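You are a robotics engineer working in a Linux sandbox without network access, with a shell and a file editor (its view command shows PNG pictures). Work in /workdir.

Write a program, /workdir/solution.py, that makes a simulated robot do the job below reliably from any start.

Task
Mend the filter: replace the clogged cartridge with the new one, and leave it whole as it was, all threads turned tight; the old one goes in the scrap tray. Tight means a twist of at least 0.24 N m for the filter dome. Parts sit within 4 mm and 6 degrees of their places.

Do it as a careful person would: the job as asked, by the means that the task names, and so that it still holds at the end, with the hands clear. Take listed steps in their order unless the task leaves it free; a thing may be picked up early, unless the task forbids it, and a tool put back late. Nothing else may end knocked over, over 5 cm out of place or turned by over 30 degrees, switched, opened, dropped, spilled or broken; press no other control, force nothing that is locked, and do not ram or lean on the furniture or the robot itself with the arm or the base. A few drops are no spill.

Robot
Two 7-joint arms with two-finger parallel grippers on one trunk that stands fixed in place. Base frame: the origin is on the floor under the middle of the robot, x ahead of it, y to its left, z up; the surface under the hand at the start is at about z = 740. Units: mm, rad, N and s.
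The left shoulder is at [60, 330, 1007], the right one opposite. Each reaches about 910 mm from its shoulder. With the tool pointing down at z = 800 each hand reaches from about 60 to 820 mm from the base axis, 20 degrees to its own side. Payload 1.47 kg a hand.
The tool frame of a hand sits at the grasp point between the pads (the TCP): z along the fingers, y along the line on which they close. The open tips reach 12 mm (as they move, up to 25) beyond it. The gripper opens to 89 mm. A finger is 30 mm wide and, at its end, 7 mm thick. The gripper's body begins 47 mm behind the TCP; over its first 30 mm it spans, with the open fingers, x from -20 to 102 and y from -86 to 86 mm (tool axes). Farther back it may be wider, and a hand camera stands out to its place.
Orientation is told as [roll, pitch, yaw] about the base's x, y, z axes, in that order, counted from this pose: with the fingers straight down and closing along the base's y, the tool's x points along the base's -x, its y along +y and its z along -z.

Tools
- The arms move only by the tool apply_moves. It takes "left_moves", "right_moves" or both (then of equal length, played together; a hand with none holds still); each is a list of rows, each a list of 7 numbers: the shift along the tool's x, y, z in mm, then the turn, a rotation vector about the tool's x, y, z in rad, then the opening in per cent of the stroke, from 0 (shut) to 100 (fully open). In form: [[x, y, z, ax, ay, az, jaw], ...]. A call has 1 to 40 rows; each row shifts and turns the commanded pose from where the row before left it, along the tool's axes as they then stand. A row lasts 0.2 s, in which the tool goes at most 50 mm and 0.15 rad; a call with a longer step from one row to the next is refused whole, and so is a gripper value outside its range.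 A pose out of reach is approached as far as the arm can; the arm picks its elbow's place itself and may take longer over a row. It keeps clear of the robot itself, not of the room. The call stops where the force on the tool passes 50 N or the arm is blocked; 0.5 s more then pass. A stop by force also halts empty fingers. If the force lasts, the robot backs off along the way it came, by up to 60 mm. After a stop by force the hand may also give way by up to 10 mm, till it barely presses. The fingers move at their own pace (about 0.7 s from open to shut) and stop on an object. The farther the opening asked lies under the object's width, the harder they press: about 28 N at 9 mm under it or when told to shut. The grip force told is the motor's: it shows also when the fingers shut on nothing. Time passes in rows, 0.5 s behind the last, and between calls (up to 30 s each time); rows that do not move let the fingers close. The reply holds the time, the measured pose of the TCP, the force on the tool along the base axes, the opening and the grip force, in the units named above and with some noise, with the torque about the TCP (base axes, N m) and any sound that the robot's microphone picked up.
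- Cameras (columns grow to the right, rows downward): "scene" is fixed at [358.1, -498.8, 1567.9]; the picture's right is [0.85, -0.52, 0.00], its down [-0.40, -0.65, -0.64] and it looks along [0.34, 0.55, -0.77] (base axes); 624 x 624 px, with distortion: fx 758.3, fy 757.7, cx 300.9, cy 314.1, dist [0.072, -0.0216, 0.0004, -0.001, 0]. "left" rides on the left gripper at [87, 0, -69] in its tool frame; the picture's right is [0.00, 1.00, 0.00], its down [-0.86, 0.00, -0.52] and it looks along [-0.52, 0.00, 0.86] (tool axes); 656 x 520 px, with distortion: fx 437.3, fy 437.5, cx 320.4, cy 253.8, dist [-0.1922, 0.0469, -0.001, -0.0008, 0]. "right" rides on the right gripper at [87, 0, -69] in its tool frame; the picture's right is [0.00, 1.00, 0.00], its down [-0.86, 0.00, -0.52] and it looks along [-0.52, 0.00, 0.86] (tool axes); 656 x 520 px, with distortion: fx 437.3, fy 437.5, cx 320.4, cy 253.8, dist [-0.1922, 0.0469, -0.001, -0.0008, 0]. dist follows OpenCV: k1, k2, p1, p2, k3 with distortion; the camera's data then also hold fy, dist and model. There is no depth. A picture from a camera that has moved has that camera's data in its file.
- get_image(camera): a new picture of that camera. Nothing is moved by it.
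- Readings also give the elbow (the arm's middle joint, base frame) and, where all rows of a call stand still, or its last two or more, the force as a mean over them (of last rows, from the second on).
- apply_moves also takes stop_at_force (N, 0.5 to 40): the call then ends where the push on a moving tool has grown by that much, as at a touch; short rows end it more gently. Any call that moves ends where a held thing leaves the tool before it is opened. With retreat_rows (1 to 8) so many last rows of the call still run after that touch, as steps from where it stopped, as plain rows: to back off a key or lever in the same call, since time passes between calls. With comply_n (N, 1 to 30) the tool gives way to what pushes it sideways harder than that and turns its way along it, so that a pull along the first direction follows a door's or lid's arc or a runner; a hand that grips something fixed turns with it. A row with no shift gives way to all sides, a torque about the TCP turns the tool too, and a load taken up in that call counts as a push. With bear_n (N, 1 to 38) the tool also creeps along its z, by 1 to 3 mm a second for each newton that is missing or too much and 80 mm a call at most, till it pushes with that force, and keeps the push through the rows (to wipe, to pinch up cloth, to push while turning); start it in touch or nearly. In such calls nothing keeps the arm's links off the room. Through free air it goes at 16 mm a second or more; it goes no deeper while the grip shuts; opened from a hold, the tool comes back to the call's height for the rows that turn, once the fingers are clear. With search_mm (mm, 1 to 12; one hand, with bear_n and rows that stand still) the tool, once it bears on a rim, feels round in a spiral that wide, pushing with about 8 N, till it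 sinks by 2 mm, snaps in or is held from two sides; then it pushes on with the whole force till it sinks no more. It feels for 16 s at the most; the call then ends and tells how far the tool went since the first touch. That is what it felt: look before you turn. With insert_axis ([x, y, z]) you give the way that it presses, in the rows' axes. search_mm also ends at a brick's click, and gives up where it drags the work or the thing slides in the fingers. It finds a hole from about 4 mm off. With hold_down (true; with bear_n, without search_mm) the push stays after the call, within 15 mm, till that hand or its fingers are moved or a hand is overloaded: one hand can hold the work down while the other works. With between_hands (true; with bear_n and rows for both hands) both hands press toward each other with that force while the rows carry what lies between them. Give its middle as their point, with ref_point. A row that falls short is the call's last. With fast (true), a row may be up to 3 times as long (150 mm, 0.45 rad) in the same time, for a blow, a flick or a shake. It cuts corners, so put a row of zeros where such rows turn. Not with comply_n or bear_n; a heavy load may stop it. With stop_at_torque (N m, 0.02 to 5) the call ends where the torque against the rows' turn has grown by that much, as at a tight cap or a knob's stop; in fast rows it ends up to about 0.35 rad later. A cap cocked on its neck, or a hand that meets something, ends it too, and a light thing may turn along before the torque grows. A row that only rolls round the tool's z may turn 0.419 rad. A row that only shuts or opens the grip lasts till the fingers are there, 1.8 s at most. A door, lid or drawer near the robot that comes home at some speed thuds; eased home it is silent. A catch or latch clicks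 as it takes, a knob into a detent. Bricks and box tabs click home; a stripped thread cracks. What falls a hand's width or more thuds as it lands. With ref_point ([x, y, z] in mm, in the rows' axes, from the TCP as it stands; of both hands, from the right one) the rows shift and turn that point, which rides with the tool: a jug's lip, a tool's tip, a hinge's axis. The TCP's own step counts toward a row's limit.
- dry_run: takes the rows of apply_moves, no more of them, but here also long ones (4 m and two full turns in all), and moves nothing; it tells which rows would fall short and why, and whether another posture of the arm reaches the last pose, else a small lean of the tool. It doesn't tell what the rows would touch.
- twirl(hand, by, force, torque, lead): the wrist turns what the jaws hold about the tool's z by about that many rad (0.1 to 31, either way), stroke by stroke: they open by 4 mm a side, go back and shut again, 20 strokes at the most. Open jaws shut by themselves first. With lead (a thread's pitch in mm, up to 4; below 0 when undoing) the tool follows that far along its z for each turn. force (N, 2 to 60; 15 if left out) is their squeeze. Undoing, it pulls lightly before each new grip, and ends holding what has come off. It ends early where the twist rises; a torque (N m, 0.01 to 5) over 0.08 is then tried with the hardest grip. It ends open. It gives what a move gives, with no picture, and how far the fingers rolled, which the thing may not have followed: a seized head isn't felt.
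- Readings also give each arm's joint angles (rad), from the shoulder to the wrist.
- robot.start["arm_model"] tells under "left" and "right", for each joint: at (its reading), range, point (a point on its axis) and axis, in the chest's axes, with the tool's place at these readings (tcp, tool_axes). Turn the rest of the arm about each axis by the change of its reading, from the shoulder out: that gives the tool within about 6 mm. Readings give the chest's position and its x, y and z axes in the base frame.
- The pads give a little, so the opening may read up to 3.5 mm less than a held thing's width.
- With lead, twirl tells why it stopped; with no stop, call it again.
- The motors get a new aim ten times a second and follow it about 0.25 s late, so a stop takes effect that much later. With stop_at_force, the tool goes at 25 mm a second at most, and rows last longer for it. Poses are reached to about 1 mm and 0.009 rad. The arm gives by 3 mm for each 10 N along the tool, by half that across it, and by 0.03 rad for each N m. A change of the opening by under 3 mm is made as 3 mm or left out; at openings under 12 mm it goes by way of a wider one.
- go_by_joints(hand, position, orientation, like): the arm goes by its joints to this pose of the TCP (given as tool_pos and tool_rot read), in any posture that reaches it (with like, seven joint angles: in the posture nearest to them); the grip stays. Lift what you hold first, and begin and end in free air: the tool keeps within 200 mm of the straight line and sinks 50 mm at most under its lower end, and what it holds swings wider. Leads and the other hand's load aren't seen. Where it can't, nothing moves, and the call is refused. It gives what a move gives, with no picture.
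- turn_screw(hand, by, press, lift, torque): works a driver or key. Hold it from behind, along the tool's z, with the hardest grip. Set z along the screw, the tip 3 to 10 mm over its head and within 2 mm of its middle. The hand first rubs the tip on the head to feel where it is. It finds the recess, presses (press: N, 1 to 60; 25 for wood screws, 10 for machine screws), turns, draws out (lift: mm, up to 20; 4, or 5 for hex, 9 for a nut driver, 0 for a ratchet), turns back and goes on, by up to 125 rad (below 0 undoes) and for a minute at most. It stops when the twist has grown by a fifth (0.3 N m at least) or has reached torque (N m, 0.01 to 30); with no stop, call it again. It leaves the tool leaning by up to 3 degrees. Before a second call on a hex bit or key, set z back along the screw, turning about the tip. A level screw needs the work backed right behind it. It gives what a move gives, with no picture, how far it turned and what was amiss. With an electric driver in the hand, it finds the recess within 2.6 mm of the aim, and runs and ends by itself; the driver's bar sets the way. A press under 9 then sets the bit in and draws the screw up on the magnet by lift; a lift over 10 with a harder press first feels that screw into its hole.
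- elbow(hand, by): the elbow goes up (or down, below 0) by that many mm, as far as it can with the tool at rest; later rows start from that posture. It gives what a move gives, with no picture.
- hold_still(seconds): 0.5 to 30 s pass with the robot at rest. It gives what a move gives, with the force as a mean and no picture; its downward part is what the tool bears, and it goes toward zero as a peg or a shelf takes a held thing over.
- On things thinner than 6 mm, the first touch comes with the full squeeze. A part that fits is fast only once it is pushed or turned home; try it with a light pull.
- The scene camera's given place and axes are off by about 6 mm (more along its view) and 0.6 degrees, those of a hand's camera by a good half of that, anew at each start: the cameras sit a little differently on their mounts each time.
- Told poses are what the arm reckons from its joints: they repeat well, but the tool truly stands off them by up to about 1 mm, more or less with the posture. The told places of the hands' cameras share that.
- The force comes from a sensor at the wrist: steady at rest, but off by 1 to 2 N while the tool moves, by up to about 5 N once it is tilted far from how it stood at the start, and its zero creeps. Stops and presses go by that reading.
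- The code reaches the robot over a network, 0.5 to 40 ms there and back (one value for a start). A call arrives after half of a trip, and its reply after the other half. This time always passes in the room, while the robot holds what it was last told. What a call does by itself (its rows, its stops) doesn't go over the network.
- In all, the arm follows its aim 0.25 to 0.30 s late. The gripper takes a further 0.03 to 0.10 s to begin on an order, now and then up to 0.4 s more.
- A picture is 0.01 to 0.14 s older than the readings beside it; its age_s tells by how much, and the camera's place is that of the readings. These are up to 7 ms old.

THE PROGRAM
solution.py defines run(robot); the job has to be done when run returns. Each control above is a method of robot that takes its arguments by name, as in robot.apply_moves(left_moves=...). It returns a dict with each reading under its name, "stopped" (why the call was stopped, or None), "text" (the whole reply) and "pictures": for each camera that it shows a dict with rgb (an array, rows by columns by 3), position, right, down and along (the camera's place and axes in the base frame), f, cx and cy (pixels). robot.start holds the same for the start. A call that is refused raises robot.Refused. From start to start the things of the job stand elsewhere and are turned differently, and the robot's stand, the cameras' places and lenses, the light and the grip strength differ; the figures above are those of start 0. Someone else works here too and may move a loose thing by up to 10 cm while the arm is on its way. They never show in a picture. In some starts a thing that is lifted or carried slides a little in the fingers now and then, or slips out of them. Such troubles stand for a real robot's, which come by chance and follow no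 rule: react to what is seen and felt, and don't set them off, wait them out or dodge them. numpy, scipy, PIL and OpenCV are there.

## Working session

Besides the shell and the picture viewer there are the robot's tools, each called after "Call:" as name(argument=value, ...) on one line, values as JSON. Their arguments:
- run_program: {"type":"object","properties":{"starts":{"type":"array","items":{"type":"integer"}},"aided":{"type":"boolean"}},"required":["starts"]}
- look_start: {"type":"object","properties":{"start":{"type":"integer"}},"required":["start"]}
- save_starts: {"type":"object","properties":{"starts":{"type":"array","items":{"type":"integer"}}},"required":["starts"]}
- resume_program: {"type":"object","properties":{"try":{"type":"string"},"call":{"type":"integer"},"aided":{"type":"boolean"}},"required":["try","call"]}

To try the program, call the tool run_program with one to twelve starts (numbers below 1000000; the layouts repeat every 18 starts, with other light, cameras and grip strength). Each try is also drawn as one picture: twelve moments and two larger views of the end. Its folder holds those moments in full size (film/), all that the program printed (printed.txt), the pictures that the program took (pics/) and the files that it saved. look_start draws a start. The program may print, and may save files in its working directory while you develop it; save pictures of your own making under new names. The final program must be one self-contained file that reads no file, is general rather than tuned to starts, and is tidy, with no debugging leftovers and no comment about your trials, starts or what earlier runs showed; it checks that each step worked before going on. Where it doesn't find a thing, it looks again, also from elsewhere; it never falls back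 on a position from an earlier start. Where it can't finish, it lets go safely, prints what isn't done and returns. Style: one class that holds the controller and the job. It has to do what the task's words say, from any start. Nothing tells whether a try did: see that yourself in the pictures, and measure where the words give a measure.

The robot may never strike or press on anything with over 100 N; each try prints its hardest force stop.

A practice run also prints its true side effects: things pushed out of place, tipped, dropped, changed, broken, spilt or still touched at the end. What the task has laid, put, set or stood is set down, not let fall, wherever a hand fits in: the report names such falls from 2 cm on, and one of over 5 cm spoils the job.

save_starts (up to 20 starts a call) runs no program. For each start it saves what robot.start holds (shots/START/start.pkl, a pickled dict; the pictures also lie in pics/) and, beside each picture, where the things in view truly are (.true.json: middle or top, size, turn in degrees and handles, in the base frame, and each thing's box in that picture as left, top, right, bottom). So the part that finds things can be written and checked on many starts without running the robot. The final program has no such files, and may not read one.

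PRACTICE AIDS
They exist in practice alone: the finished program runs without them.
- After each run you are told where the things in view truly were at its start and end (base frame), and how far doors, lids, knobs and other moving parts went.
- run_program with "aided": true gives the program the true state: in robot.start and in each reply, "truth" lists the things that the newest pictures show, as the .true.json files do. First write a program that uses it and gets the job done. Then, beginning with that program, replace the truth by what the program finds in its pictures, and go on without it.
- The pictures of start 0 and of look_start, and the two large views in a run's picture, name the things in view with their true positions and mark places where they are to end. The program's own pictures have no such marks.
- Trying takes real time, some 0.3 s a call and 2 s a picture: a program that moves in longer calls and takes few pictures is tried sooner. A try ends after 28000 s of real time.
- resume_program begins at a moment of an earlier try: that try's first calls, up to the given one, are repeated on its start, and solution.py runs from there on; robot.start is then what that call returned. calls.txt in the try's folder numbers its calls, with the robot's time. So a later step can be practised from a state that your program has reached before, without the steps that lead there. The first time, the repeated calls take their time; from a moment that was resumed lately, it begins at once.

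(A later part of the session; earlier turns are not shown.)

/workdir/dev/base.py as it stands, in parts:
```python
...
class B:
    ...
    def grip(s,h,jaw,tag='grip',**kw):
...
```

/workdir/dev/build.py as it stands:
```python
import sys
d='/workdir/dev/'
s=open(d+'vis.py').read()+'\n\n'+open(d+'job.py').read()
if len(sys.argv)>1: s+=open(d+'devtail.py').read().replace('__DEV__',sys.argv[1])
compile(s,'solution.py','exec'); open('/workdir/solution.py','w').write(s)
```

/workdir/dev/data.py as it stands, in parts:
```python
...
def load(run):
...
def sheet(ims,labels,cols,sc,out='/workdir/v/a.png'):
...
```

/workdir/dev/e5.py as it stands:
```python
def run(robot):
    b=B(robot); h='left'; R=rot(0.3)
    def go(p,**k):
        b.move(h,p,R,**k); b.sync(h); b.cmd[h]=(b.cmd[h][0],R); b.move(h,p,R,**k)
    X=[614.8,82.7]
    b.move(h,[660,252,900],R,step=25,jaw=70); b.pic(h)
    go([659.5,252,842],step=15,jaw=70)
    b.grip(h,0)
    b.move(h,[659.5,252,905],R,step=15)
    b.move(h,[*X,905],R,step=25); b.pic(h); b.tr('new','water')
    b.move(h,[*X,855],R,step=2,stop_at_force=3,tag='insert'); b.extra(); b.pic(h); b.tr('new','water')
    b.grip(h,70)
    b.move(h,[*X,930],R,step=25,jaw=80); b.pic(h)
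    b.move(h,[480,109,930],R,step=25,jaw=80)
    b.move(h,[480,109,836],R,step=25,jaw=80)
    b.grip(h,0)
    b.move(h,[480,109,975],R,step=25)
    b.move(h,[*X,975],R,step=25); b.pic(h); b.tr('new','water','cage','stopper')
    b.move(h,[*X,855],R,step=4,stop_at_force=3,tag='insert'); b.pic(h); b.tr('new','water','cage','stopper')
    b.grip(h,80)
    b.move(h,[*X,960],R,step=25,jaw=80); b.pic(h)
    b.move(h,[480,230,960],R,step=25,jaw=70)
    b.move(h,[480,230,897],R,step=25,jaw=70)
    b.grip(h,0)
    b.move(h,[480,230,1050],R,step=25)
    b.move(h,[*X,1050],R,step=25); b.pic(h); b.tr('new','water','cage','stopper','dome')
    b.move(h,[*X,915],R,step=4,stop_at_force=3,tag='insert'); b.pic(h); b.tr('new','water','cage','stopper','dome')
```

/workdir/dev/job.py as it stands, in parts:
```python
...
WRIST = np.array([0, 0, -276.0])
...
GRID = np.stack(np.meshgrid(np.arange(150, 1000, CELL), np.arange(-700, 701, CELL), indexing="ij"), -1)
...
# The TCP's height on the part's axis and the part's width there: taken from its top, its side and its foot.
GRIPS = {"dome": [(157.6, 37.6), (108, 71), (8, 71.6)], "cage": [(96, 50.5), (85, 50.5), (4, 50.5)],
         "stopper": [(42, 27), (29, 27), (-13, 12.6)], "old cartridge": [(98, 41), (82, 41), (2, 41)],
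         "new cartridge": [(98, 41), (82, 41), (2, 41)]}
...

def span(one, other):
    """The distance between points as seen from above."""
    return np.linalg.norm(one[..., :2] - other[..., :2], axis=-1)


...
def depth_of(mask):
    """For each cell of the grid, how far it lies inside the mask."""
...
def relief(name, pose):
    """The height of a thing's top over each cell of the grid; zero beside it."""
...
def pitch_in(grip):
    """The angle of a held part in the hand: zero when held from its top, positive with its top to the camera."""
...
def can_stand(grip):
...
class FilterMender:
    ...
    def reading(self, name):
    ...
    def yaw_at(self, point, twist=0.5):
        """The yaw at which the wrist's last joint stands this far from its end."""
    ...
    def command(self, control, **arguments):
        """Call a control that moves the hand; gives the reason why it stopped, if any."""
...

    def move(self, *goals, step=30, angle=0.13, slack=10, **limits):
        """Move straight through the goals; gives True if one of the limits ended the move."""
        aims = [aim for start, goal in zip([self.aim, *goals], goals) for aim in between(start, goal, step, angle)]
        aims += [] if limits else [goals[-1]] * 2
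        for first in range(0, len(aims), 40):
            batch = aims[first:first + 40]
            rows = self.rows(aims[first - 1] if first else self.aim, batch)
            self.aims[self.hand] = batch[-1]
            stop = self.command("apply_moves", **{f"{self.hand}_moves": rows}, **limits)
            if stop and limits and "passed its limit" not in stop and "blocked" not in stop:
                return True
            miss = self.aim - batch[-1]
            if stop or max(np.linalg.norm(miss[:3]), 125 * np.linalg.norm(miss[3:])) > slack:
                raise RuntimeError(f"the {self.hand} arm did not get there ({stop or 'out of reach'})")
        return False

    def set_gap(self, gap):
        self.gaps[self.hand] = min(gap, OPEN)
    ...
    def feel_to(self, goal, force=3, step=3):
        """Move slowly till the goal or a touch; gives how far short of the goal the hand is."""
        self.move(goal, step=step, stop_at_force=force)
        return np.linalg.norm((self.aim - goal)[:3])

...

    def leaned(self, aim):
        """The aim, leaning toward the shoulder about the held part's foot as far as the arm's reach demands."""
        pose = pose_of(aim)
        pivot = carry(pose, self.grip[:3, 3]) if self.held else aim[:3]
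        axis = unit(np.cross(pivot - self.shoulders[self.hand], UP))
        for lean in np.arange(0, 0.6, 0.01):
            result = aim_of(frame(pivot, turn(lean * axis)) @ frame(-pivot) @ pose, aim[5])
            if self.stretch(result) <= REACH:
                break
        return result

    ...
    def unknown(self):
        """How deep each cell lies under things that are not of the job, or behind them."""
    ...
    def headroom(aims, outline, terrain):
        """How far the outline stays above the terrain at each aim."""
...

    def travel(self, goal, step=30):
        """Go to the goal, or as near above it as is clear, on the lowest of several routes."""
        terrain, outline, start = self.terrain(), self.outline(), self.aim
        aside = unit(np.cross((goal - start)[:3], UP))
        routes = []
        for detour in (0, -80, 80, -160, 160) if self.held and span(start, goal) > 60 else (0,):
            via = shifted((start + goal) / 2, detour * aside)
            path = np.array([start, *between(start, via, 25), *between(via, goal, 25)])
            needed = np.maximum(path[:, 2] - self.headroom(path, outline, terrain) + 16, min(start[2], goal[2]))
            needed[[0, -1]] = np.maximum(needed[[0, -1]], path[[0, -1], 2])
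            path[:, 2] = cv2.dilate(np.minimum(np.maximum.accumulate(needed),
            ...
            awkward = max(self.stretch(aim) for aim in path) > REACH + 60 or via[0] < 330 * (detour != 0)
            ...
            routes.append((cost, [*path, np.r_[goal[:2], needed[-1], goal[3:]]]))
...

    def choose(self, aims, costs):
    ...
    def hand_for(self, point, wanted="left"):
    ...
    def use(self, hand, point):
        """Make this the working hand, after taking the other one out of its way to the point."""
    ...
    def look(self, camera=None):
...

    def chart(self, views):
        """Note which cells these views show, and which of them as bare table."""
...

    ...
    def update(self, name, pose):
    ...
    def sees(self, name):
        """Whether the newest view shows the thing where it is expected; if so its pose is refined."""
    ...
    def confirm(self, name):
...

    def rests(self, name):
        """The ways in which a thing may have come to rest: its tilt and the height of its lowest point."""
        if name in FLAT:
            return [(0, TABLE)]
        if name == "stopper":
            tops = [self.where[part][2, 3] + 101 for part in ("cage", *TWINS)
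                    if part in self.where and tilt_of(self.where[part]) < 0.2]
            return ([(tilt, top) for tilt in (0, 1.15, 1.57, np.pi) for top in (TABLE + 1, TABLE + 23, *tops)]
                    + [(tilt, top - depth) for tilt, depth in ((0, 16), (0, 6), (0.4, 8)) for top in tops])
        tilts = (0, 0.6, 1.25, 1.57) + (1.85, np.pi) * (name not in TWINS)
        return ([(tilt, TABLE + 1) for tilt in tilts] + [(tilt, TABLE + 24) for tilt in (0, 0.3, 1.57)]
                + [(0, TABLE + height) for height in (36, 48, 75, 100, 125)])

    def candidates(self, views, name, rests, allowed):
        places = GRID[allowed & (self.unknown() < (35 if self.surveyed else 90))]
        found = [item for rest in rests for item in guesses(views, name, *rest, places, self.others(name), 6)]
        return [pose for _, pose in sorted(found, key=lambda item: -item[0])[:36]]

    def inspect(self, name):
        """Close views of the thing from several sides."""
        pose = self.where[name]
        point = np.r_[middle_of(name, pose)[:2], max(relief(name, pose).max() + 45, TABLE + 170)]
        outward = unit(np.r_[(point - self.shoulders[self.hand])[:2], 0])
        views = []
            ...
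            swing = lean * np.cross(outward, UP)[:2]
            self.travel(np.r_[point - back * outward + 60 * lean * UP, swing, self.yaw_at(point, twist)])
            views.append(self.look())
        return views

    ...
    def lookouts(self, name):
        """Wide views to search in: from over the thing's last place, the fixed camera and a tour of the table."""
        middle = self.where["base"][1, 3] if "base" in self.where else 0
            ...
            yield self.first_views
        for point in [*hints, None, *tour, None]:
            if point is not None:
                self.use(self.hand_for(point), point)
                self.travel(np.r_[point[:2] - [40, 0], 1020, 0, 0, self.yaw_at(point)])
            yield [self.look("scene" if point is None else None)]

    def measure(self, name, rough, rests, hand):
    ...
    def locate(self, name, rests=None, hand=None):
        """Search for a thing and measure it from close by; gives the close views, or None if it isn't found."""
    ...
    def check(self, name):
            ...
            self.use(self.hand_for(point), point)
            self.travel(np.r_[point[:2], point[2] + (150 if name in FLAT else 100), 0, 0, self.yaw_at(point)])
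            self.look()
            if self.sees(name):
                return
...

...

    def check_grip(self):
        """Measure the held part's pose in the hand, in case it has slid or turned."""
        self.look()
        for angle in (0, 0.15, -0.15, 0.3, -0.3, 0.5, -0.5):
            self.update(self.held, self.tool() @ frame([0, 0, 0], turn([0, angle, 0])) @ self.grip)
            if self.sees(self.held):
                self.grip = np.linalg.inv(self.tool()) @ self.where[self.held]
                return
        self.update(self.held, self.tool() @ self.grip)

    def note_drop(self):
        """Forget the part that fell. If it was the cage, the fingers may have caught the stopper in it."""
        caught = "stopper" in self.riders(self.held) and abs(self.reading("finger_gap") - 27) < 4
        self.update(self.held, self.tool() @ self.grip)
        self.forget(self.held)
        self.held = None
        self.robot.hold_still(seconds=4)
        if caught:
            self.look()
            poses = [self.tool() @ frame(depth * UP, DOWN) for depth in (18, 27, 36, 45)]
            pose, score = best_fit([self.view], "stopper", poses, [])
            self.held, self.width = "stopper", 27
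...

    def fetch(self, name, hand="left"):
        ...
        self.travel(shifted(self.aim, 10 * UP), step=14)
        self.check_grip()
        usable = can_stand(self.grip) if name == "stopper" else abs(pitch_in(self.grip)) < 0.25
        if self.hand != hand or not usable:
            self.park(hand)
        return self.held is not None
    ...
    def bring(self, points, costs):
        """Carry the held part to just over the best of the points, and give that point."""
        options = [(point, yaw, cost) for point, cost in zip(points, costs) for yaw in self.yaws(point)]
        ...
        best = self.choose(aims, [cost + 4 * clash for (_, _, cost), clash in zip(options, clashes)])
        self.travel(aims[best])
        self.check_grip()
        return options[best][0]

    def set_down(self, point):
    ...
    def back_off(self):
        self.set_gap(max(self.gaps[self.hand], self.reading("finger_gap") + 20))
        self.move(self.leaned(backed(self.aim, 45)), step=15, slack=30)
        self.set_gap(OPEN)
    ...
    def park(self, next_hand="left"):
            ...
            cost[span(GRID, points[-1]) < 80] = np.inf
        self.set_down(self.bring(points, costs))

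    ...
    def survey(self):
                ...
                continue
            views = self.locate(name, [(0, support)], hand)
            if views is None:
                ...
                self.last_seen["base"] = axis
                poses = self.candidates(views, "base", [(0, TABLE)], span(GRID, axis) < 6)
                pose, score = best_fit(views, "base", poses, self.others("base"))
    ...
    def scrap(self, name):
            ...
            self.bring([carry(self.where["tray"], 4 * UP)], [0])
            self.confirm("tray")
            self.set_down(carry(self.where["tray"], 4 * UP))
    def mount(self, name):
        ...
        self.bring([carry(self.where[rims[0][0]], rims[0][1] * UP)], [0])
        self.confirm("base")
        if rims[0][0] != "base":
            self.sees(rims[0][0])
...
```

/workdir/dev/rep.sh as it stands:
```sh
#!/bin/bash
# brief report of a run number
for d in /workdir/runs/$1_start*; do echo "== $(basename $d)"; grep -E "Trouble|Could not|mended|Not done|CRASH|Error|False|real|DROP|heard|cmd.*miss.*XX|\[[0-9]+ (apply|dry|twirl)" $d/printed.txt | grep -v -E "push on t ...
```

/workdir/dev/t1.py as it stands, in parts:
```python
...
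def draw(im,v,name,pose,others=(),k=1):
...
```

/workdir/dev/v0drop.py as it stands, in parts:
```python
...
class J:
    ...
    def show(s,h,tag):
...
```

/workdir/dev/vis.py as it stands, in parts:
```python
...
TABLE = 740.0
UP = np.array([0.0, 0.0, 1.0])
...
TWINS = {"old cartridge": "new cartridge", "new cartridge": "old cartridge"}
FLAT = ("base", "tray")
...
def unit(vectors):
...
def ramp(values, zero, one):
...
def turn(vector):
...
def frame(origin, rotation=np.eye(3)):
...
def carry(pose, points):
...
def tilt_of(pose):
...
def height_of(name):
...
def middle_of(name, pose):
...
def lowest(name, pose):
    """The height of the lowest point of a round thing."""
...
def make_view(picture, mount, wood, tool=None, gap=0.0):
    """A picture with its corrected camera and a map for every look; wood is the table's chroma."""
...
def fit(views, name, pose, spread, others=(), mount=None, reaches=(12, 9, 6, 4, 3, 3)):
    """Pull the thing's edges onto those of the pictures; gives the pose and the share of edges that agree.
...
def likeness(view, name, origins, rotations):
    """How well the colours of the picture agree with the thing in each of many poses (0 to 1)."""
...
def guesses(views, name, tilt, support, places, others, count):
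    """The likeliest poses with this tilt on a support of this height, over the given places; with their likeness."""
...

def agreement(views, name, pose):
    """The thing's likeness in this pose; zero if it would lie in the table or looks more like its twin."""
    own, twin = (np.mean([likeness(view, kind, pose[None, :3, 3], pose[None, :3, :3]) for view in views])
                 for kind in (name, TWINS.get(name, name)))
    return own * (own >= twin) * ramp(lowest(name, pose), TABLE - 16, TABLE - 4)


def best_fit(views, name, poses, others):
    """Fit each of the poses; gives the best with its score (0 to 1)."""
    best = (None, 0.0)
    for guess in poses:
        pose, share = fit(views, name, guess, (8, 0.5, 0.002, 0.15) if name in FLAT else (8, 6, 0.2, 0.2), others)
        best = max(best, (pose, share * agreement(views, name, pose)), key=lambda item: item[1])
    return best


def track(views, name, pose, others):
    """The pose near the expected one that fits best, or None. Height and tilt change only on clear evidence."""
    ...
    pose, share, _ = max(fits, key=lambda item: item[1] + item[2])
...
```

```bash
cd /workdir && awk '$1>=171 && $1<=200 || /Trouble: the cage met/' runs/020_start13/printed.txt | grep -v "cage False" | cut -c1-190 | head -32; cat > dev/show.py <<'E'
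import sys
from data import *
from vis import *
import t1
run=sys.argv[1]; idx=[int(a) for a in sys.argv[2].split(',')]; names=sys.argv[3].split(',') if len(sys.argv)>3 and sys.argv[3] else []
L=load(run); ims=[]
for i in idx:
    l=L[i]; im=l['pic']['rgb'].copy()
    if names:
        v=make_view(l['pic'],np.eye(4) if l['mount'] is None else l['mount'],l['wood'],*(() if l['tool'] is None else (l['tool'],l['gap'])))
        W=dict(l['where']); W.update({s[0]:s[3] for s in l.get('sees',[])})
        for n in names:
            if n in W: t1.draw(im,v,n,W[n],[(k,p) for k,p in W.items() if k!=n])
    ims.append(im)
cols=min(len(idx),3 if len(idx)<=6 or len(idx)==9 else 4)
sheet(ims,['%d %s n%d'%(i,L[i]['tag'],L[i]['n']) for i in idx],cols,float(sys.argv[4]) if len(sys.argv)>4 else min(1,1.9/cols))
E
cd dev && python3 show.py 020_start13 52,53,54,55,56,65
```

```text
 171   354   pic50 sees new cartridge True sh 0.76/0.77 ag 0.92 at [691.0, 160.9, 764.0] tilt 0.0 moved [-0.1, -0.1, 0.0] ERR [-1.0, -1.1, 0.1] tilt 0/0
 171   354 STEP mount cage
 172   356   travel right [470.9, -260.2, 1030.6, 0.0, -0.0, -0.63] goal z 1030 elbow [52.0, -330.0, 1305.0] q7 -2.4
 174   360   travel left [499.8, 79.4, 881.4, 0.0, -0.0, -0.02] goal z 881 elbow [314.0, 459.0, 1093.0] q7 -1.9
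 175   360   pic51 sees cage True sh 0.61/0.63 ag 0.53 at [499.8, 80.0, 740.0] tilt 0.0 moved [-0.2, 0.3, 0.0] ERR [-1.2, -0.0, 0.7] tilt 0/0
 176   363   feel [500.0, 79.6, 835.5] short 0.7 F [0.3, -0.1, -0.1] 
 177   363   pic52 sees cage True sh 0.63/0.65 ag 0.63 at [499.9, 79.7, 740.1] tilt 0.0 moved [0.1, -0.3, 0.1] ERR [-1.1, -0.3, 0.7] tilt 0/0
 178   364   shut 50.9 [500.1, 79.6, 835.8, 0.0, 0.0, -0.02] F [0.2, -0.1, -0.1]
 179   366   feel [500.1, 79.8, 847.7] short 0.2 F [0.4, 0.1, -0.6] foot [499.9, 79.8, 752.0]
 180   367   travel left [499.7, 79.3, 858.1, 0.0, -0.0, -0.02] goal z 858 elbow [316.0, 462.0, 1084.0] q7 -1.9
 181   367   pic53 sees cage True sh 0.58/0.61 ag 0.64 at [499.5, 79.2, 762.4] tilt 0.1 moved [0.0, -0.3, -0.0] ERR [-0.5, -0.9, 0.0] tilt 0/0
 183   371   travel left [691.4, 162.1, 975.3, -0.0, 0.0, 0.24] goal z 960 elbow [334.0, 359.0, 1120.0] q7 -2.2
 184   371   pic54 sees base True sh 0.53/0.53 ag 0.78 at [691.0, 160.7, 739.7] tilt 0.0 moved [-0.3, -0.2, -0.0] ERR [-0.4, -1.6, -0.3] tilt 0/0
 184   371   pic54 sees new cartridge False sh 0.29/0.31 ag 0.26 at [690.7, 160.7, 764.0] tilt 0.0 moved [0.0, 0.0, 0.0] ERR [-5.3, -3.3, -1.9] tilt 0/7
 185   374   feel [690.7, 161.4, 965.6] short 0.5 F [-0.1, -0.3, -0.4] foot [690.3, 161.5, 869.9]
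 187   379   feel [690.8, 159.4, 931.0] short 53.5 F [-0.1, -0.5, -0.2] foot [690.3, 159.3, 835.3]
 188   380   feel [690.4, 159.3, 929.6] short 50.8 F [0.2, -0.4, 0.2] foot [689.9, 159.2, 833.9]
Trouble: the cage met something on its way in
 188   380 RECOVER
 191   385   travel left [499.8, 79.9, 851.8, 0.0, 0.0, -0.02] goal z 836 elbow [313.0, 461.0, 1092.0] q7 -1.9
 194   390   feel [500.1, 80.9, 828.1] short 0.7 F [0.5, -0.2, 0.8] foot [499.3, 80.8, 732.4]
 198   395   pic56 sees stopper False sh 0.02/0.04 ag 0.09 at [498.9, 79.9, 817.3] tilt 0.0 moved [0.0, 0.0, 0.0] ERR [-45.1, 0.9, 77.2] tilt 0/180
 198   395 STEP check base
 199   399   travel left [690.7, 161.3, 912.1, 0.0, -0.0, 0.24] goal z 913 elbow [337.0, 386.0, 1099.0] q7 -2.2
 200   399   pic57 sees base True sh 0.81/0.81 ag 0.71 at [691.4, 160.9, 739.7] tilt 0.0 moved [0.4, 0.2, 0.0] ERR [-0.1, -1.3, -0.3] tilt 0/0
 200   399 STEP check dome
```

View /workdir/v/a.png

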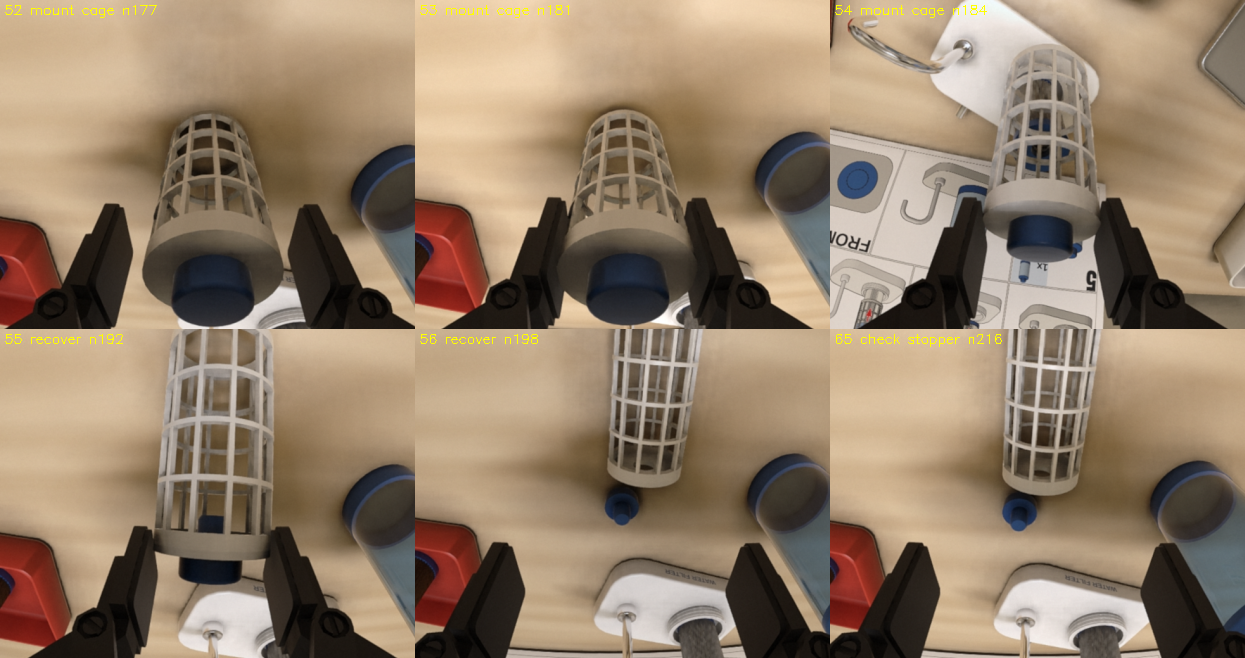

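```bash
cd /workdir && awk '/^ *[0-9]+ +[0-9]+ /{n=$1} n>=214 && n<=333' runs/020_start13/printed.txt | grep -v -E "STEP check|sees (base|dome|new)" | cut -c1-200 | sed 's/ moved \[[^]]*\]//; s/, 0.0, 0.0,/,0,0,/' | head -90
```

```text
 214   426  located cage True pic64 [399.9, 100.7, 766.2] ERR [-0.5, -0.8, 0.1] tilt 90/90
 215   434   travel left [498.2, 93.8, 865.9, 0.0, -0.0, 0.01] goal z 866 elbow [308.0, 474.0, 1085.0] q7 -1.9
 216   434   pic65 sees stopper False sh 0.13/0.15 ag 0.00 at [484.7, 94.8, 766.0] tilt 90.1 ERR [-45.4, 14.9, 12.0] tilt 90/180
 216   434  locate stopper
 217   438   travel left [459.5, 93.6, 1020.5, 0.0, -0.0, 0.01] goal z 1020 elbow [288.0, 459.0, 1148.0] q7 -1.8
    best_fit stopper 1 views 36 poses q 0.44 ([696.0, 7.0, 879.0], 89) 0.5s
 219   441   travel right [470.2, -332.4, 1030.3, 0.0, 0.01, -0.79] goal z 1030 elbow [46.0, -335.0, 1304.0] q7 -2.3
 220   445   travel left [642.2, 35.5, 954.7, -0.14, -0.27, 0.03] goal z 955 elbow [331.0, 404.0, 1106.0] q7 -2.0
      [222 apply_moves] left hand out of reach, approached as far as the arm can: row 15 (row 15: joint 1 at its end (1 is at the shoulder); short by 3.0 mm and 0.122 rad)
 222   449     cmd apply_moves at [673.3, 18.8, 937.2, -0.04, -0.07, 1.63] miss [-13.325, 6.849, -0.247, -0.017, -0.032, -0.602] F [0.4, 0.1, 0.2] T [-0.02, 0.08, -0.01] gap 88.8 elbow [341.0, 300.0, 
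 222   449   travel left [673.3, 18.8, 937.2, -0.04, -0.07, 1.63] goal z 937 elbow [341.0, 300.0, 1099.0] q7 -0.6
Trouble: the left arm did not get there (out of reach)
 222   449 RECOVER
 223   452   travel left [691.4, 160.9, 912.9, 0.0, -0.0, 0.24] goal z 913 elbow [339.0, 390.0, 1091.0] q7 -2.1
 225   456   travel left [534.4, 224.8, 915.0, 0.0, -0.0, 0.28] goal z 916 elbow [255.0, 538.0, 1092.0] q7 -1.8
 227   459   travel left [451.1, 97.8, 866.1, 0.0, -0.0, -0.04] goal z 866 elbow [298.0, 494.0, 1078.0] q7 -1.8
 228   459   pic70 sees cage True sh 0.64/0.68 ag 0.67 at [399.9, 100.8, 766.1] tilt 90.1 ERR [-0.5, -0.6, -0.0] tilt 90/90
 229   461   travel left [498.7, 93.5, 865.9, 0.0, -0.0, 0.01] goal z 866 elbow [311.0, 474.0, 1077.0] q7 -1.8
 230   461   pic71 sees stopper False sh 0.15/0.16 ag 0.00 at [484.7, 95.1, 765.9] tilt 90.1 ERR [-45.4, 15.2, 11.9] tilt 90/180
 230   461  locate stopper
 231   466   travel left [458.7, 94.2, 1020.1, 0.0, -0.0, 0.01] goal z 1020 elbow [292.0, 461.0, 1140.0] q7 -1.8
    best_fit stopper 1 views 36 poses q 0.52 ([545.0, 82.0, 748.0], 52) 0.5s
 233   469   travel left [491.5, 109.0, 928.5, -0.14, -0.27, 0.03] goal z 928 elbow [269.0, 529.0, 1082.0] q7 -1.8
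 235   474   travel left [536.3, 86.5, 909.5, 0.0, -0.0, 2.23] goal z 910 elbow [307.0, 444.0, 1129.0] q7 0.3
 237   478   travel left [536.1, 86.7, 909.7, 0.0, -0.0, 1.13] goal z 910 elbow [315.0, 448.0, 1104.0] q7 -0.8
 239   481   travel left [536.3, 87.0, 911.0, 0.0, -0.0, 0.03] goal z 910 elbow [322.0, 447.0, 1085.0] q7 -1.9
    best_fit stopper 4 views 36 poses q 0.49 ([543.0, 78.0, 756.0], 178) 1.7s
 240   481  located stopper True pic76 [542.1, 78.3, 769.5] ERR [-1.4, -0.5, 1.7] tilt 178/180
 241   487   travel left [690.6, 161.0, 913.8, 0.0, -0.0, 0.24] goal z 914 elbow [341.0, 390.0, 1086.0] q7 -2.1
 242   487 STEP mount cage
 244   494   travel left [506.5, 93.5, 861.1, 0.03, 0.46, 3.07] goal z 809 elbow [333.0, 401.0, 1101.0] q7 1.0
 245   494   pic78 sees cage True sh 0.62/0.62 ag 0.60 at [400.3, 100.7, 766.0] tilt 90.1 ERR [-0.2, -0.7, -0.1] tilt 90/90
 246   499   feel [485.4, 94.6, 767.8] short 1.1 F [0.4, -0.2, -0.3] 
 247   499   pic79 sees cage False sh 0.65/0.80 ag 0.04 at [400.3, 100.7, 766.0] tilt 90.1 ERR [-0.2, -0.7, -0.1] tilt 90/90
 249   502   shut 49.2 [486.4, 95.1, 768.9, 0.03, 0.46, 3.07] F [0.5, -0.2, 0.3]
 250   503   feel [486.1, 95.3, 781.2] short 0.5 F [0.4, -0.3, -0.3] foot [400.0, 101.2, 778.3]
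 251   504   travel left [486.2, 94.7, 790.4, 0.03, 0.46, 3.07] goal z 791 elbow [336.0, 418.0, 1075.0] q7 1.0
 252   504   pic80 sees cage True sh 0.55/0.74 ag 0.21 at [400.0, 100.6, 786.0] tilt 89.7 ERR [-0.5, -0.1, 0.3] tilt 90/90
 254   511   travel left [403.6, 100.0, 842.3, 0.11, 1.1, -0.09] goal z 826 elbow [351.0, 379.0, 971.0] q7 -1.9
 255   511   pic81 sees cage True sh 0.83/0.96 ag 0.54 at [399.5, 100.1, 756.4] tilt 0.2 ERR [-0.7, -1.0, 0.0] tilt 0/1
 257   515   feel [404.8, 99.8, 826.5] short 8.6 F [0.7, -0.6, 0.7] foot [400.7, 99.9, 740.6]
 261   519   pic82 sees cage True sh 0.61/0.61 ag 0.99 at [401.5, 100.2, 740.1] tilt 0.0 ERR [-0.5, -0.8, 0.7] tilt 0/0
 261   519 STEP mount cage
 263   523   travel left [401.7, 100.3, 881.1, 0.0, -0.0, -0.09] goal z 881 elbow [303.0, 501.0, 1029.0] q7 -1.7
 264   523   pic83 sees cage True sh 0.67/0.68 ag 0.63 at [401.0, 100.4, 740.1] tilt 0.0 ERR [-1.0, -0.6, 0.7] tilt 0/0
 265   526   feel [401.0, 100.5, 835.2] short 0.9 F [0.6, 0.0, 0.0] 
 266   526   pic84 sees cage True sh 0.63/0.66 ag 0.86 at [401.0, 100.5, 740.0] tilt 0.0 ERR [-1.0, -0.5, 0.6] tilt 0/0
 267   527   shut 49.2 [400.9, 100.4, 835.4,0,0, -0.09] F [0.6, 0.1, 0.1]
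 268   528   feel [401.0, 100.3, 848.1] short 0.7 F [0.5, 0.0, -0.7] foot [401.2, 99.9, 752.7]
 269   530   travel left [400.8, 99.8, 857.8, 0.0, -0.0, -0.09] goal z 858 elbow [301.0, 504.0, 1019.0] q7 -1.7
 270   530   pic85 sees cage True sh 0.67/0.72 ag 0.58 at [401.5, 99.6, 762.5] tilt 0.2 ERR [-0.4, -0.2, 0.1] tilt 0/0
 272   535   travel left [690.1, 159.9, 976.2, 0.0, -0.0, 0.24] goal z 960 elbow [340.0, 366.0, 1101.0] q7 -2.2
 273   535   pic86 sees cage True sh 0.66/0.70 ag 0.29 at [691.3, 160.0, 880.9] tilt 0.5 ERR [-0.1, -1.1, 0.5] tilt 0/1
 274   537   feel [690.3, 160.2, 965.5] short 0.2 F [0.4, -0.1, -0.4] foot [690.8, 160.1, 870.2]
 275   543   feel [690.9, 160.1, 878.2] short 1.0 F [0.4, -0.1, 0.1] foot [691.4, 160.0, 782.9]
 276   544   feel [690.9, 160.1, 878.4] short 0.7 F [0.3, 0.0, 0.0] foot [691.4, 160.0, 783.1]
 280   550   feel [691.2, 161.0, 861.6] short 4.6 F [0.5, -0.2, 0.9] foot [691.7, 160.9, 766.3]
 284   554   pic87 sees cage True sh 0.74/0.74 ag 0.35 at [691.4, 160.5, 766.0] tilt 0.0 ERR [-0.6, -0.5, 0.6] tilt 0/0
 284   554 STEP mount stopper
 286   558   travel left [521.5, 78.2, 822.4, 0.01, -0.46, 0.02] goal z 823 elbow [308.0, 490.0, 1044.0] q7 -1.6
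 287   558   pic88 sees stopper True sh 0.60/0.65 ag 0.87 at [541.0, 78.8, 769.5] tilt 177.7 ERR [-2.5, -0.0, 1.7] tilt 178/180
 288   561   feel [540.5, 78.5, 782.3] short 0.2 F [0.8, 0.3, 0.4] 
 289   561   pic89 sees stopper True sh 0.40/0.61 ag 0.87 at [545.2, 78.6, 767.0] tilt 177.7 ERR [1.7, -0.2, -0.9] tilt 178/180
 293   566   shut 27.1 [544.5, 78.0, 779.7, 0.01, -0.46, 0.02] F [1.0, 0.2, 0.3]
Trouble: the fingers missed the stopper
 293   566 RECOVER
 297   574   travel left [691.8, 160.8, 914.2, 0.0, -0.0, 0.24] goal z 913 elbow [344.0, 389.0, 1074.0] q7 -2.1
 299   577   travel left [533.9, 225.4, 914.5, 0.0, -0.0, 0.28] goal z 916 elbow [268.0, 537.0, 1055.0] q7 -1.8
 301   580   travel left [691.1, 160.4, 917.0, 0.0, -0.0, 0.24] goal z 917 elbow [343.0, 389.0, 1076.0] q7 -2.1
 302   580   pic92 sees cage True sh 0.70/0.71 ag 0.36 at [691.5, 160.5, 766.0] tilt 0.0 ERR [-0.5, -0.5, 0.7] tilt 0/0
 303   584   travel left [546.4, 79.2, 853.0, 0.0, -0.0, 0.02] goal z 853 elbow [334.0, 443.0, 1037.0] q7 -1.9
 304   584   pic93 sees stopper True sh 0.45/0.57 ag 0.86 at [542.0, 77.0, 769.5] tilt 177.7 ERR [-1.5, -0.8, 1.6] tilt 178/180
 304   584 STEP mount stopper
 306   586   travel left [527.2, 71.8, 825.1, 0.1, -0.32, 0.32] goal z 825 elbow [327.0, 455.0, 1049.0] q7 -1.4
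 307   586   pic94 sees stopper True sh 0.57/0.67 ag 0.85 at [541.5, 76.8, 769.4] tilt 177.7 ERR [-1.9, -1.0, 1.6] tilt 178/180
 308   589   feel [541.5, 76.0, 783.0] short 1.0 F [0.5, 0.5, 0.3] 
 309   589   pic95 sees stopper True sh 0.45/0.58 ag 0.82 at [544.7, 78.2, 766.3] tilt 177.7 ERR [1.2, 0.4, -1.6] tilt 178/180
 311   592   shut 13.7 [544.1, 77.6, 781.4, 0.1, -0.32, 0.32] F [0.6, 0.3, 3.6]
 312   593   feel [543.6, 78.1, 791.6] short 1.9 F [0.7, 0.3, 0.1] foot [544.3, 78.3, 776.5]
 313   595   travel left [543.5, 77.9, 801.5, 0.1, -0.32, 0.32] goal z 802 elbow [328.0, 456.0, 1040.0] q7 -1.4
 314   595   pic96 sees stopper True sh 0.52/0.78 ag 0.74 at [541.9, 77.2, 790.1] tilt 177.7 ERR [-2.6, -0.7, 2.3] tilt 178/180
      [316 apply_moves] stopped in row 20 (left hand): the held thing left the tool; the commanded pose is now the measured one
 317   604     cmd apply_moves at [503.9, 62.8, 788.4, 0.37, -0.87, 2.41] miss [21.796, 8.232, 10.755, -0.152, 0.296, -1.15] F [1.7, 0.7, 0.9] T [-0.1, 0.3, 0.07] gap 0.0 elbow [348.0, 402.0, 994.0]
 317   604   travel left [503.9, 62.8, 788.4, 0.37, -0.87, 2.41] goal z 751 elbow [348.0, 402.0, 994.0] q7 1.0
Trouble: the stopper slipped out of the fingers
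 317   604 RECOVER
 321   614   travel left [690.9, 161.5, 913.4, 0.0, -0.0, 0.24] goal z 913 elbow [347.0, 387.0, 1062.0] q7 -2.1
 323   617   travel left [534.4, 224.9, 916.2, 0.0, -0.0, 0.28] goal z 916 elbow [280.0, 530.0, 1026.0] q7 -1.8
 325   620   travel left [691.5, 161.1, 915.7, 0.0, -0.0, 0.24] goal z 917 elbow [347.0, 385.0, 1063.0] q7 -2.1
 326   620   pic99 sees cage True sh 0.72/0.72 ag 0.35 at [691.4, 160.8, 766.0] tilt 0.0 
```

```bash
cd /workdir/dev && cat > slides.py <<'E'
import sys,glob,pickle,numpy as np
from vis import *
NM = {'dome': 'filter dome', 'cage': 'cartridge cage', 'stopper': 'sealing stopper', 'old cartridge': 'clogged cartridge', 'new cartridge': 'new cartridge'}
for d in sorted(sum((glob.glob(f'/workdir/runs/{r}_start*') for r in sys.argv[1:]),[])):
    L=pickle.load(open(d+'/log.pkl','rb')); out=[]; prev=None
    for i,l in enumerate(L):
        h=l['held']
        if not h or NM[h] not in l['truth']: prev=None; continue
        t=l['truth'][NM[h]]; c=carry(np.linalg.inv(l['tool']),np.array(t['centre'],float))
        if prev is not None and prev[0]==h and np.linalg.norm(c-prev[1])>2.5: out.append((i,h,(c-prev[1]).round(1).tolist(),t['tilt']))
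        prev=(h,c)
    print(d[-12:],out)
E
python3 slides.py 016 020; cd ..; for s in 4 5 13; do grep -B3 "left the tool" runs/020_start$s/printed.txt | cut -c1-170;  grep -A2 "left the tool" runs/020_start$s/printed.txt | grep travel| cut -c1-170; grep -E " located (cage|old)" runs/020_start$s/printed.txt; done; cd dev; python3 show.py 020_start5 36,37,38,42,43,44 "old cartridge"
```

```text
s/016_start0 []
s/016_start1 []
s/016_start9 []
/020_start11 []
/020_start13 [(54, 'cage', [20.4, 1.9, 22.4], 24), (55, 'cage', [19.5, 1.0, -13.2], 53)]
s/020_start2 [(15, 'dome', [0.5, 0.0, 5.8], 1)]
s/020_start3 []
s/020_start4 []
s/020_start5 []
 136   291   feel [566.0, 184.7, 848.3] short 0.6 F [0.0, -0.3, -0.9] foot [566.0, 185.4, 752.2]
 137   293   travel left [566.2, 184.8, 858.1, 0.0, -0.0, 0.22] goal z 858 elbow [202.0, 316.0, 1268.0] q7 -2.5
 138   293   pic39 sees cage True sh 0.54/0.65 ag 0.57 at [566.0, 185.5, 762.0] tilt 0.3 moved [-0.1, 0.0, -0.1] ERR [-0.0, 0.7, -0.4] tilt 0/0
      [140 apply_moves] stopped in row 7 (left hand): the held thing left the tool; the commanded pose is now the measured one
 141   299   travel left [622.6, 125.3, 893.9, 0.01, 0.0, 0.15] goal z 960 elbow [248.0, 297.0, 1236.0] q7 -2.5
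 159   332  located cage True pic46 [606.6, 142.0, 740.0] ERR [-0.4, 0.0, 0.6] tilt 0/0
  93   227   feel [454.8, -26.2, 850.3] short 0.4 F [0.2, 0.3, -1.2] foot [454.5, -26.4, 752.2]
  94   229   travel right [454.4, -26.6, 860.4, 0.0, -0.0, 0.16] goal z 860 elbow [151.0, -258.0, 1281.0] q7 -2.6
  95   229   pic29 sees old cartridge True sh 0.85/0.88 ag 0.83 at [453.9, -26.8, 762.3] tilt 0.1 moved [-0.2, 0.1, 0.1] ERR [-1.1, -0.7, 0.4] tilt 0/0
      [97 apply_moves] stopped in row 6 (right hand): the held thing left the tool; the commanded pose is now the measured one
  98   236   travel right [520.4, -108.1, 859.8, 0.0, -0.0, -0.03] goal z 842 elbow [170.0, -265.0, 1276.0] q7 -2.7
 123   286  located old cartridge True pic39 [516.9, -147.7, 760.3] ERR [-0.4, -1.4, 0.4] tilt 90/90
  76   194   feel [691.0, 160.8, 874.3] short 0.5 F [0.6, -0.1, -1.5] foot [691.3, 161.1, 776.2]
  77   196   travel left [691.4, 161.4, 900.1, 0.0, -0.0, 0.24] goal z 884 elbow [338.0, 391.0, 1093.0] q7 -2.1
  78   196   pic24 sees old cartridge True sh 0.85/0.91 ag 0.85 at [691.5, 161.6, 802.1] tilt 0.1 moved [-0.2, -0.1, 0.1] ERR [-1.5, -0.5, 0.2] tilt 0/0
      [80 apply_moves] stopped in row 7 (left hand): the held thing left the tool; the commanded pose is now the measured one
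--
 312   593   feel [543.6, 78.1, 791.6] short 1.9 F [0.7, 0.3, 0.1] foot [544.3, 78.3, 776.5]
 313   595   travel left [543.5, 77.9, 801.5, 0.1, -0.32, 0.32] goal z 802 elbow [328.0, 456.0, 1040.0] q7 -1.4
 314   595   pic96 sees stopper True sh 0.52/0.78 ag 0.74 at [541.9, 77.2, 790.1] tilt 177.7 moved [-2.3, -0.9, 3.7] ERR [-2.6, -0.7, 2.3] tilt 178/180
      [316 apply_moves] stopped in row 20 (left hand): the held thing left the tool; the commanded pose is now the measured one
  81   203   travel left [578.7, 107.2, 907.7, -0.0, 0.0, 0.06] goal z 838 elbow [318.0, 440.0, 1108.0] q7 -2.0
 317   604   travel left [503.9, 62.8, 788.4, 0.37, -0.87, 2.41] goal z 751 elbow [348.0, 402.0, 994.0] q7 1.0
 105   247  located old cartridge True pic34 [630.9, 131.1, 764.0] ERR [-1.1, -0.9, 0.1] tilt 0/0
 214   426  located cage True pic64 [399.9, 100.7, 766.2] ERR [-0.5, -0.8, 0.1] tilt 90/90
```

View /workdir/v/a.png

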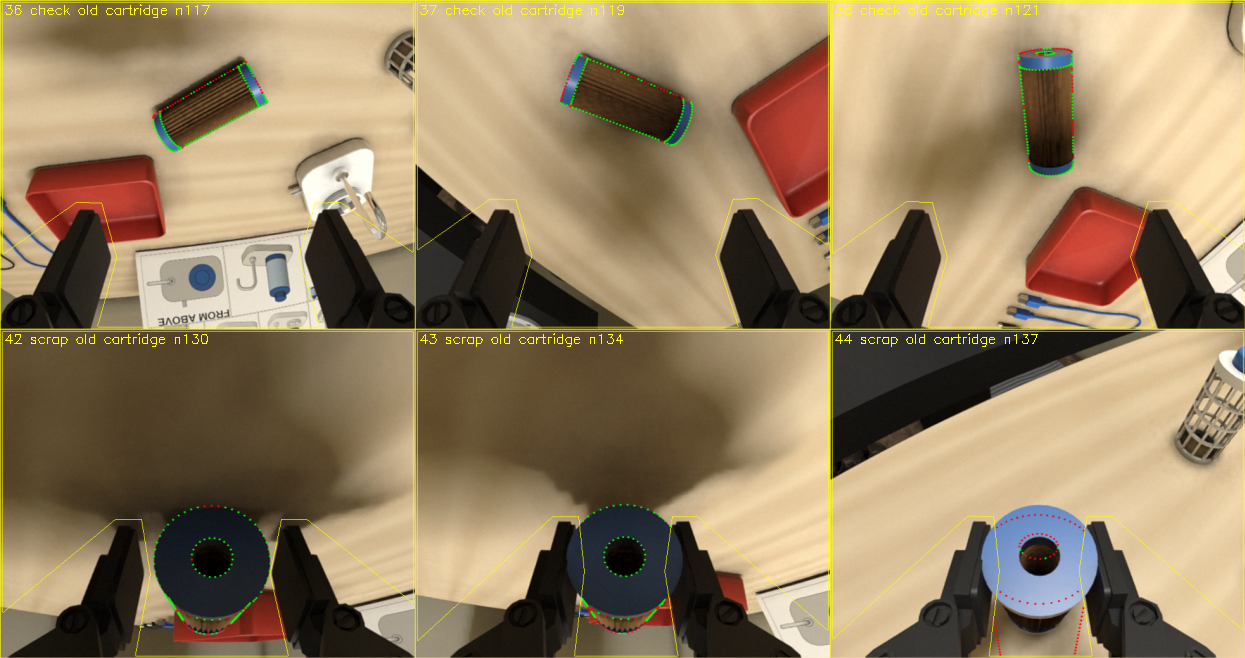

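```bash
cd /workdir && python3 - <<'E'
s=open('dev/job.py').read()
def rep(a,b,n=1):
    global s
    assert s.count(a)>=1,a
    s=s.replace(a,b)
def cut(a,b,new):
    global s
    s=s[:s.index(a)]+new+s[s.index(b):]
rep('''"cage": [(96, 50.5), (85, 50.5), (4, 50.5)],''','''"cage": [(80, 50.5), (85, 50.5), (4, 50.5)],''')
rep("[(98, 41), (82, 41), (2, 41)]","[(78, 41), (82, 41), (2, 41)]")
rep('''def span(one, other):''','''def apart(one, other):
    """How far two aims differ, in mm; a radian counts as 125 mm."""
    return max(np.linalg.norm((one - other)[:3]), 125 * np.linalg.norm((one - other)[3:]))


def span(one, other):''')
rep("def move(self, *goals, step=30, angle=0.13, slack=10, **limits):","def move(self, *goals, step=30, angle=0.13, **limits):")
rep('''"""Move straight through the goals; gives True if one of the limits ended the move."""''','''"""Move straight through the goals, as far as the arm reaches; gives True if one of the limits ended it."""''')
cut("            miss = self.aim - batch[-1]","        return False\n\n    def set_gap",'''            if stop:
                raise RuntimeError(f"the {self.hand} arm was stopped: {stop}")
            if apart(self.aim, batch[-1]) > 25:
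                break
''')
rep("return np.linalg.norm((self.aim - goal)[:3])","return apart(self.aim, goal)")
rep('''    def leaned(self, aim):''','''    def raise_elbow(self):
        """Bring the elbow back up if it has swung out to the side."""
        shoulder = self.shoulders[self.hand]
        axis, elbow = unit(carry(self.tool(), WRIST) - shoulder), self.reading("elbow") - shoulder
        across = elbow - (elbow @ axis) * axis
        if np.linalg.norm(across) - across @ unit(UP - axis[2] * axis) > 45:
            self.command("elbow", hand=self.hand, by=200.0)

    def leaned(self, aim):''')
rep('''    def travel(self, goal, step=30):
        """Go to the goal, or as near above it as is clear, on the lowest of several routes."""
''','''    def travel(self, goal, step=30, strict=True):
        """Go to the goal, or as near above it as is clear, on the lowest of several routes."""
        self.raise_elbow()
        margin = 30 if self.held else 16
''')
rep("self.headroom(path, outline, terrain) + 16,","self.headroom(path, outline, terrain) + margin,")
rep('''        self.move(*map(self.leaned, min(routes, key=lambda route: route[0])[1]), step=step, slack=30)
''','''        route = [self.leaned(aim) for aim in min(routes, key=lambda route: route[0])[1]]
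        self.move(*route, step=step)
        if strict and apart(self.aim, route[-1]) > 25:
            raise RuntimeError(f"the {self.hand} arm did not reach its goal")
''')
rep("step=15, slack=30)","step=15)")
rep('''    def chart(self, views):''','''    def look_from(self, point, twist=0.5, swing=(0, 0)):
        self.travel(np.r_[point, swing, self.yaw_at(point, twist)], strict=False)
        return self.look()

    def chart(self, views):''')
rep('''            self.travel(np.r_[point - back * outward + 60 * lean * UP, swing, self.yaw_at(point, twist)])
            views.append(self.look())
''','''            views.append(self.look_from(point - back * outward + 60 * lean * UP, twist, swing))
''')
rep('''        for point in [*hints, None, *tour, None]:
            if point is not None:
                self.use(self.hand_for(point), point)
                self.travel(np.r_[point[:2] - [40, 0], 1020, 0, 0, self.yaw_at(point)])
            yield [self.look("scene" if point is None else None)]
''','''        for point in hints + tour:
            self.use(self.hand_for(point), point)
            yield [self.look_from(np.r_[point[:2] - [40, 0], 1020]), self.look("scene")]
''')
rep('''"""Wide views to search in: from over the thing's last place, the fixed camera and a tour of the table."""''','''"""Sets of wide views to search in: from over the thing's last place, then on a tour of the table."""''')
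rep('''            self.travel(np.r_[point[:2], point[2] + (150 if name in FLAT else 100), 0, 0, self.yaw_at(point)])
            self.look()
''','''            self.look_from(point + (150 if name in FLAT else 100) * UP)
''')
cut("    def rests(self, name):","    def inspect(self, name):",'''    def rests(self, name):
        """The ways in which a thing may have come to rest: its tilt, the height of its lowest point, and where."""
        anywhere = self.unknown() < 35
        if name in FLAT:
            return [(0, TABLE, anywhere)]
        base = self.where["base"]
        on_base = depth_of(relief("base", base) == 0) < 30
        tilts = (0, 1.15, 1.57, np.pi) if name == "stopper" else (0, 0.6, 1.25, 1.57) + (1.85, np.pi) * (name not in TWINS)
        rests = [(tilt, *support) for tilt in tilts for support in ((TABLE + 1, anywhere), (TABLE + 23, on_base))]
        if name != "stopper":
            return rests + [(tilt, TABLE + height, span(GRID, base[:3, 3]) < 40)
                            for tilt in (0, 0.3) for height in (24, 36, 48, 75, 100, 125)]
        for pose in (self.where[part] for part in ("cage", *TWINS) if part in self.where):
            ways = [(tilt, 0) for tilt in tilts] + [(0, 16), (0, 6), (0.4, 8)] if tilt_of(pose) < 0.2 else []
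            rests += [(tilt, pose[2, 3] + 101 - depth, span(GRID, pose[:3, 3]) < 25) for tilt, depth in ways]
        return rests

    def candidates(self, views, name, rests, allowed):
        found = [item for tilt, support, region in rests
                 for item in guesses(views, name, tilt, support, GRID[allowed & region], self.others(name), 6)]
        return [pose for _, pose in sorted(found, key=lambda item: -item[0])[:36]]

''')
rep("views = self.locate(name, [(0, support)], hand)","views = self.locate(name, [(0, support, self.unknown() < 90)], hand)")
rep('''self.candidates(views, "base", [(0, TABLE)], span(GRID, axis) < 6)''','''self.candidates(views, "base", [(0, TABLE, True)], span(GRID, axis) < 6)''')
cut("    def check_grip(self):","    def note_drop(self):",'''    def check_grip(self):
        """Measure the held part's pose in the hand, in case it has slid or turned; gives True if it is seen."""
        self.look()
        name, tool = self.held, self.tool()
        if not self.sees(name):
            poses = [frame(-slid * UP) @ tool @ frame([0, 0, 0], turn([0, angle, 0])) @ self.grip
                     for slid in range(0, 43, 6) for angle in np.arange(-0.9, 0.91, 0.15)]
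            pose, score = best_fit([self.view], name, poses, self.others(name))
            if score < 0.2:
                return False
            self.update(name, pose)
        self.grip = np.linalg.inv(tool) @ self.where[name]
        return True

    def held_well(self):
        """Whether the part hangs straight and deep enough in the fingers to be put in its place."""
        if self.held == "stopper":
            return can_stand(self.grip)
        return abs(pitch_in(self.grip)) < 0.25 and self.grip[2, 3] < height_of(self.held) + 14

''')
rep('''        usable = can_stand(self.grip) if name == "stopper" else abs(pitch_in(self.grip)) < 0.25
        if self.hand != hand or not usable:
''','''        if self.hand != hand or not self.held_well():
''')
rep('''        """Carry the held part to just over the best of the points, and give that point."""''','''        """Carry the held part to over the best of the points, and give that point."""''')
rep('''        self.travel(aims[best])
        self.check_grip()
        return options[best][0]
''','''        self.travel(aims[best])
        return options[best][0]
''')
rep('''        self.set_down(self.bring(points, costs))''','''        point = self.bring(points, costs)
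        self.check_grip()
        self.set_down(point)''')
rep('''            self.confirm("tray")''','''            self.check_grip()
            self.confirm("tray")''')
rep('''        self.confirm("base")
        if rims''','''        if not (self.check_grip() and self.held_well()):
            raise RuntimeError(f"the {name} has moved in the fingers")
        self.confirm("base")
        if rims''')
open('dev/job.py','w').write(s)
s=open('dev/vis.py').read()
cut("def agreement(views","def track(views",'''def agreement(views, name, pose):
    """The thing's likeness in this pose; zero if it would lie in the table."""
    like = np.mean([likeness(view, name, pose[None, :3, 3], pose[None, :3, :3]) for view in views])
    return like * ramp(lowest(name, pose), TABLE - 16, TABLE - 4)


def best_fit(views, name, poses, others):
    """Fit each of the poses; gives the best with its score (0 to 1). What looks more like its twin scores nothing."""
    best = (None, 0.0)
    for guess in poses:
        pose, share = fit(views, name, guess, (8, 0.5, 0.002, 0.15) if name in FLAT else (8, 6, 0.2, 0.2), others)
        own, twin = (agreement(views, kind, pose) for kind in (name, TWINS.get(name, name)))
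        best = max(best, (pose, share * own * (own >= twin)), key=lambda item: item[1])
    return best


''')
rep("return pose if share > 0.42 and agreement(views, name, pose) > 0.2 else None","return pose if share > (0.42 if agreement(views, name, pose) > 0.2 else 0.6) else None")
open('dev/vis.py','w').write(s)
E
cat > dev/u3.py <<'E'
from data import *
exec(open('vis.py').read()+open('job.py').read())
import time
L=load('020_start13')
def V(l): return make_view(l['pic'],l['mount'],l['wood'],l['tool'],l['gap'])
for i in (53,54,55):
    l=L[i]; v=V(l); tool=l['tool']; grip=np.linalg.inv(tool)@l['where']['cage']; t=time.time()
    others=[(k,p) for k,p in l['where'].items() if k not in('cage',)]
    poses = [frame(-slid * UP) @ tool @ frame([0, 0, 0], turn([0, angle, 0])) @ grip for slid in range(0, 43, 6) for angle in np.arange(-0.9, 0.91, 0.15)]
    p,q=best_fit([v],'cage',poses,others); tr=l['truth']['cartridge cage']
    print(i,q,middle_of('cage',p)-tr['centre'],np.degrees(tilt_of(p)),tr['tilt'],time.time()-t,fit([v],'cage',p,(4,4,.1,.1),others)[1],agreement([v],'cage',p))
E
cd dev; python3 u3.py
```

```text
53 0.36746876435880776 [-0.47014387 -0.98459399 -0.10956629] 0.19398239439228704 0 2.185213565826416 0.6488067163107631 0.6351812668893996
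54 0.21358935860553138 [-0.48982906 -0.47523766  0.92977387] 23.91503506786483 24 2.294990301132202 0.5411019035404951 0.42538931837812005
55 0.1242736693004625 [62.90337357 -5.40623875 13.89602932] 35.9312283772082 53 2.1938254833221436 0.38680287784679535 0.31739764404420684
```

```bash
cd /workdir && python3 - <<'E'
s=open('dev/job.py').read()
s=s.replace('''            pose, score = best_fit([self.view], name, poses, self.others(name))
            if score < 0.2:
                return False
''','''            rough, score = best_fit([self.view], name, poses, self.others(name))
            pose = track([self.view], name, rough, self.others(name)) if score else None
            if pose is None:
                return False
''')
open('dev/job.py','w').write(s)
E
python3 dev/build.py "dict(verbose=1)"
```

```text
(no output)
```

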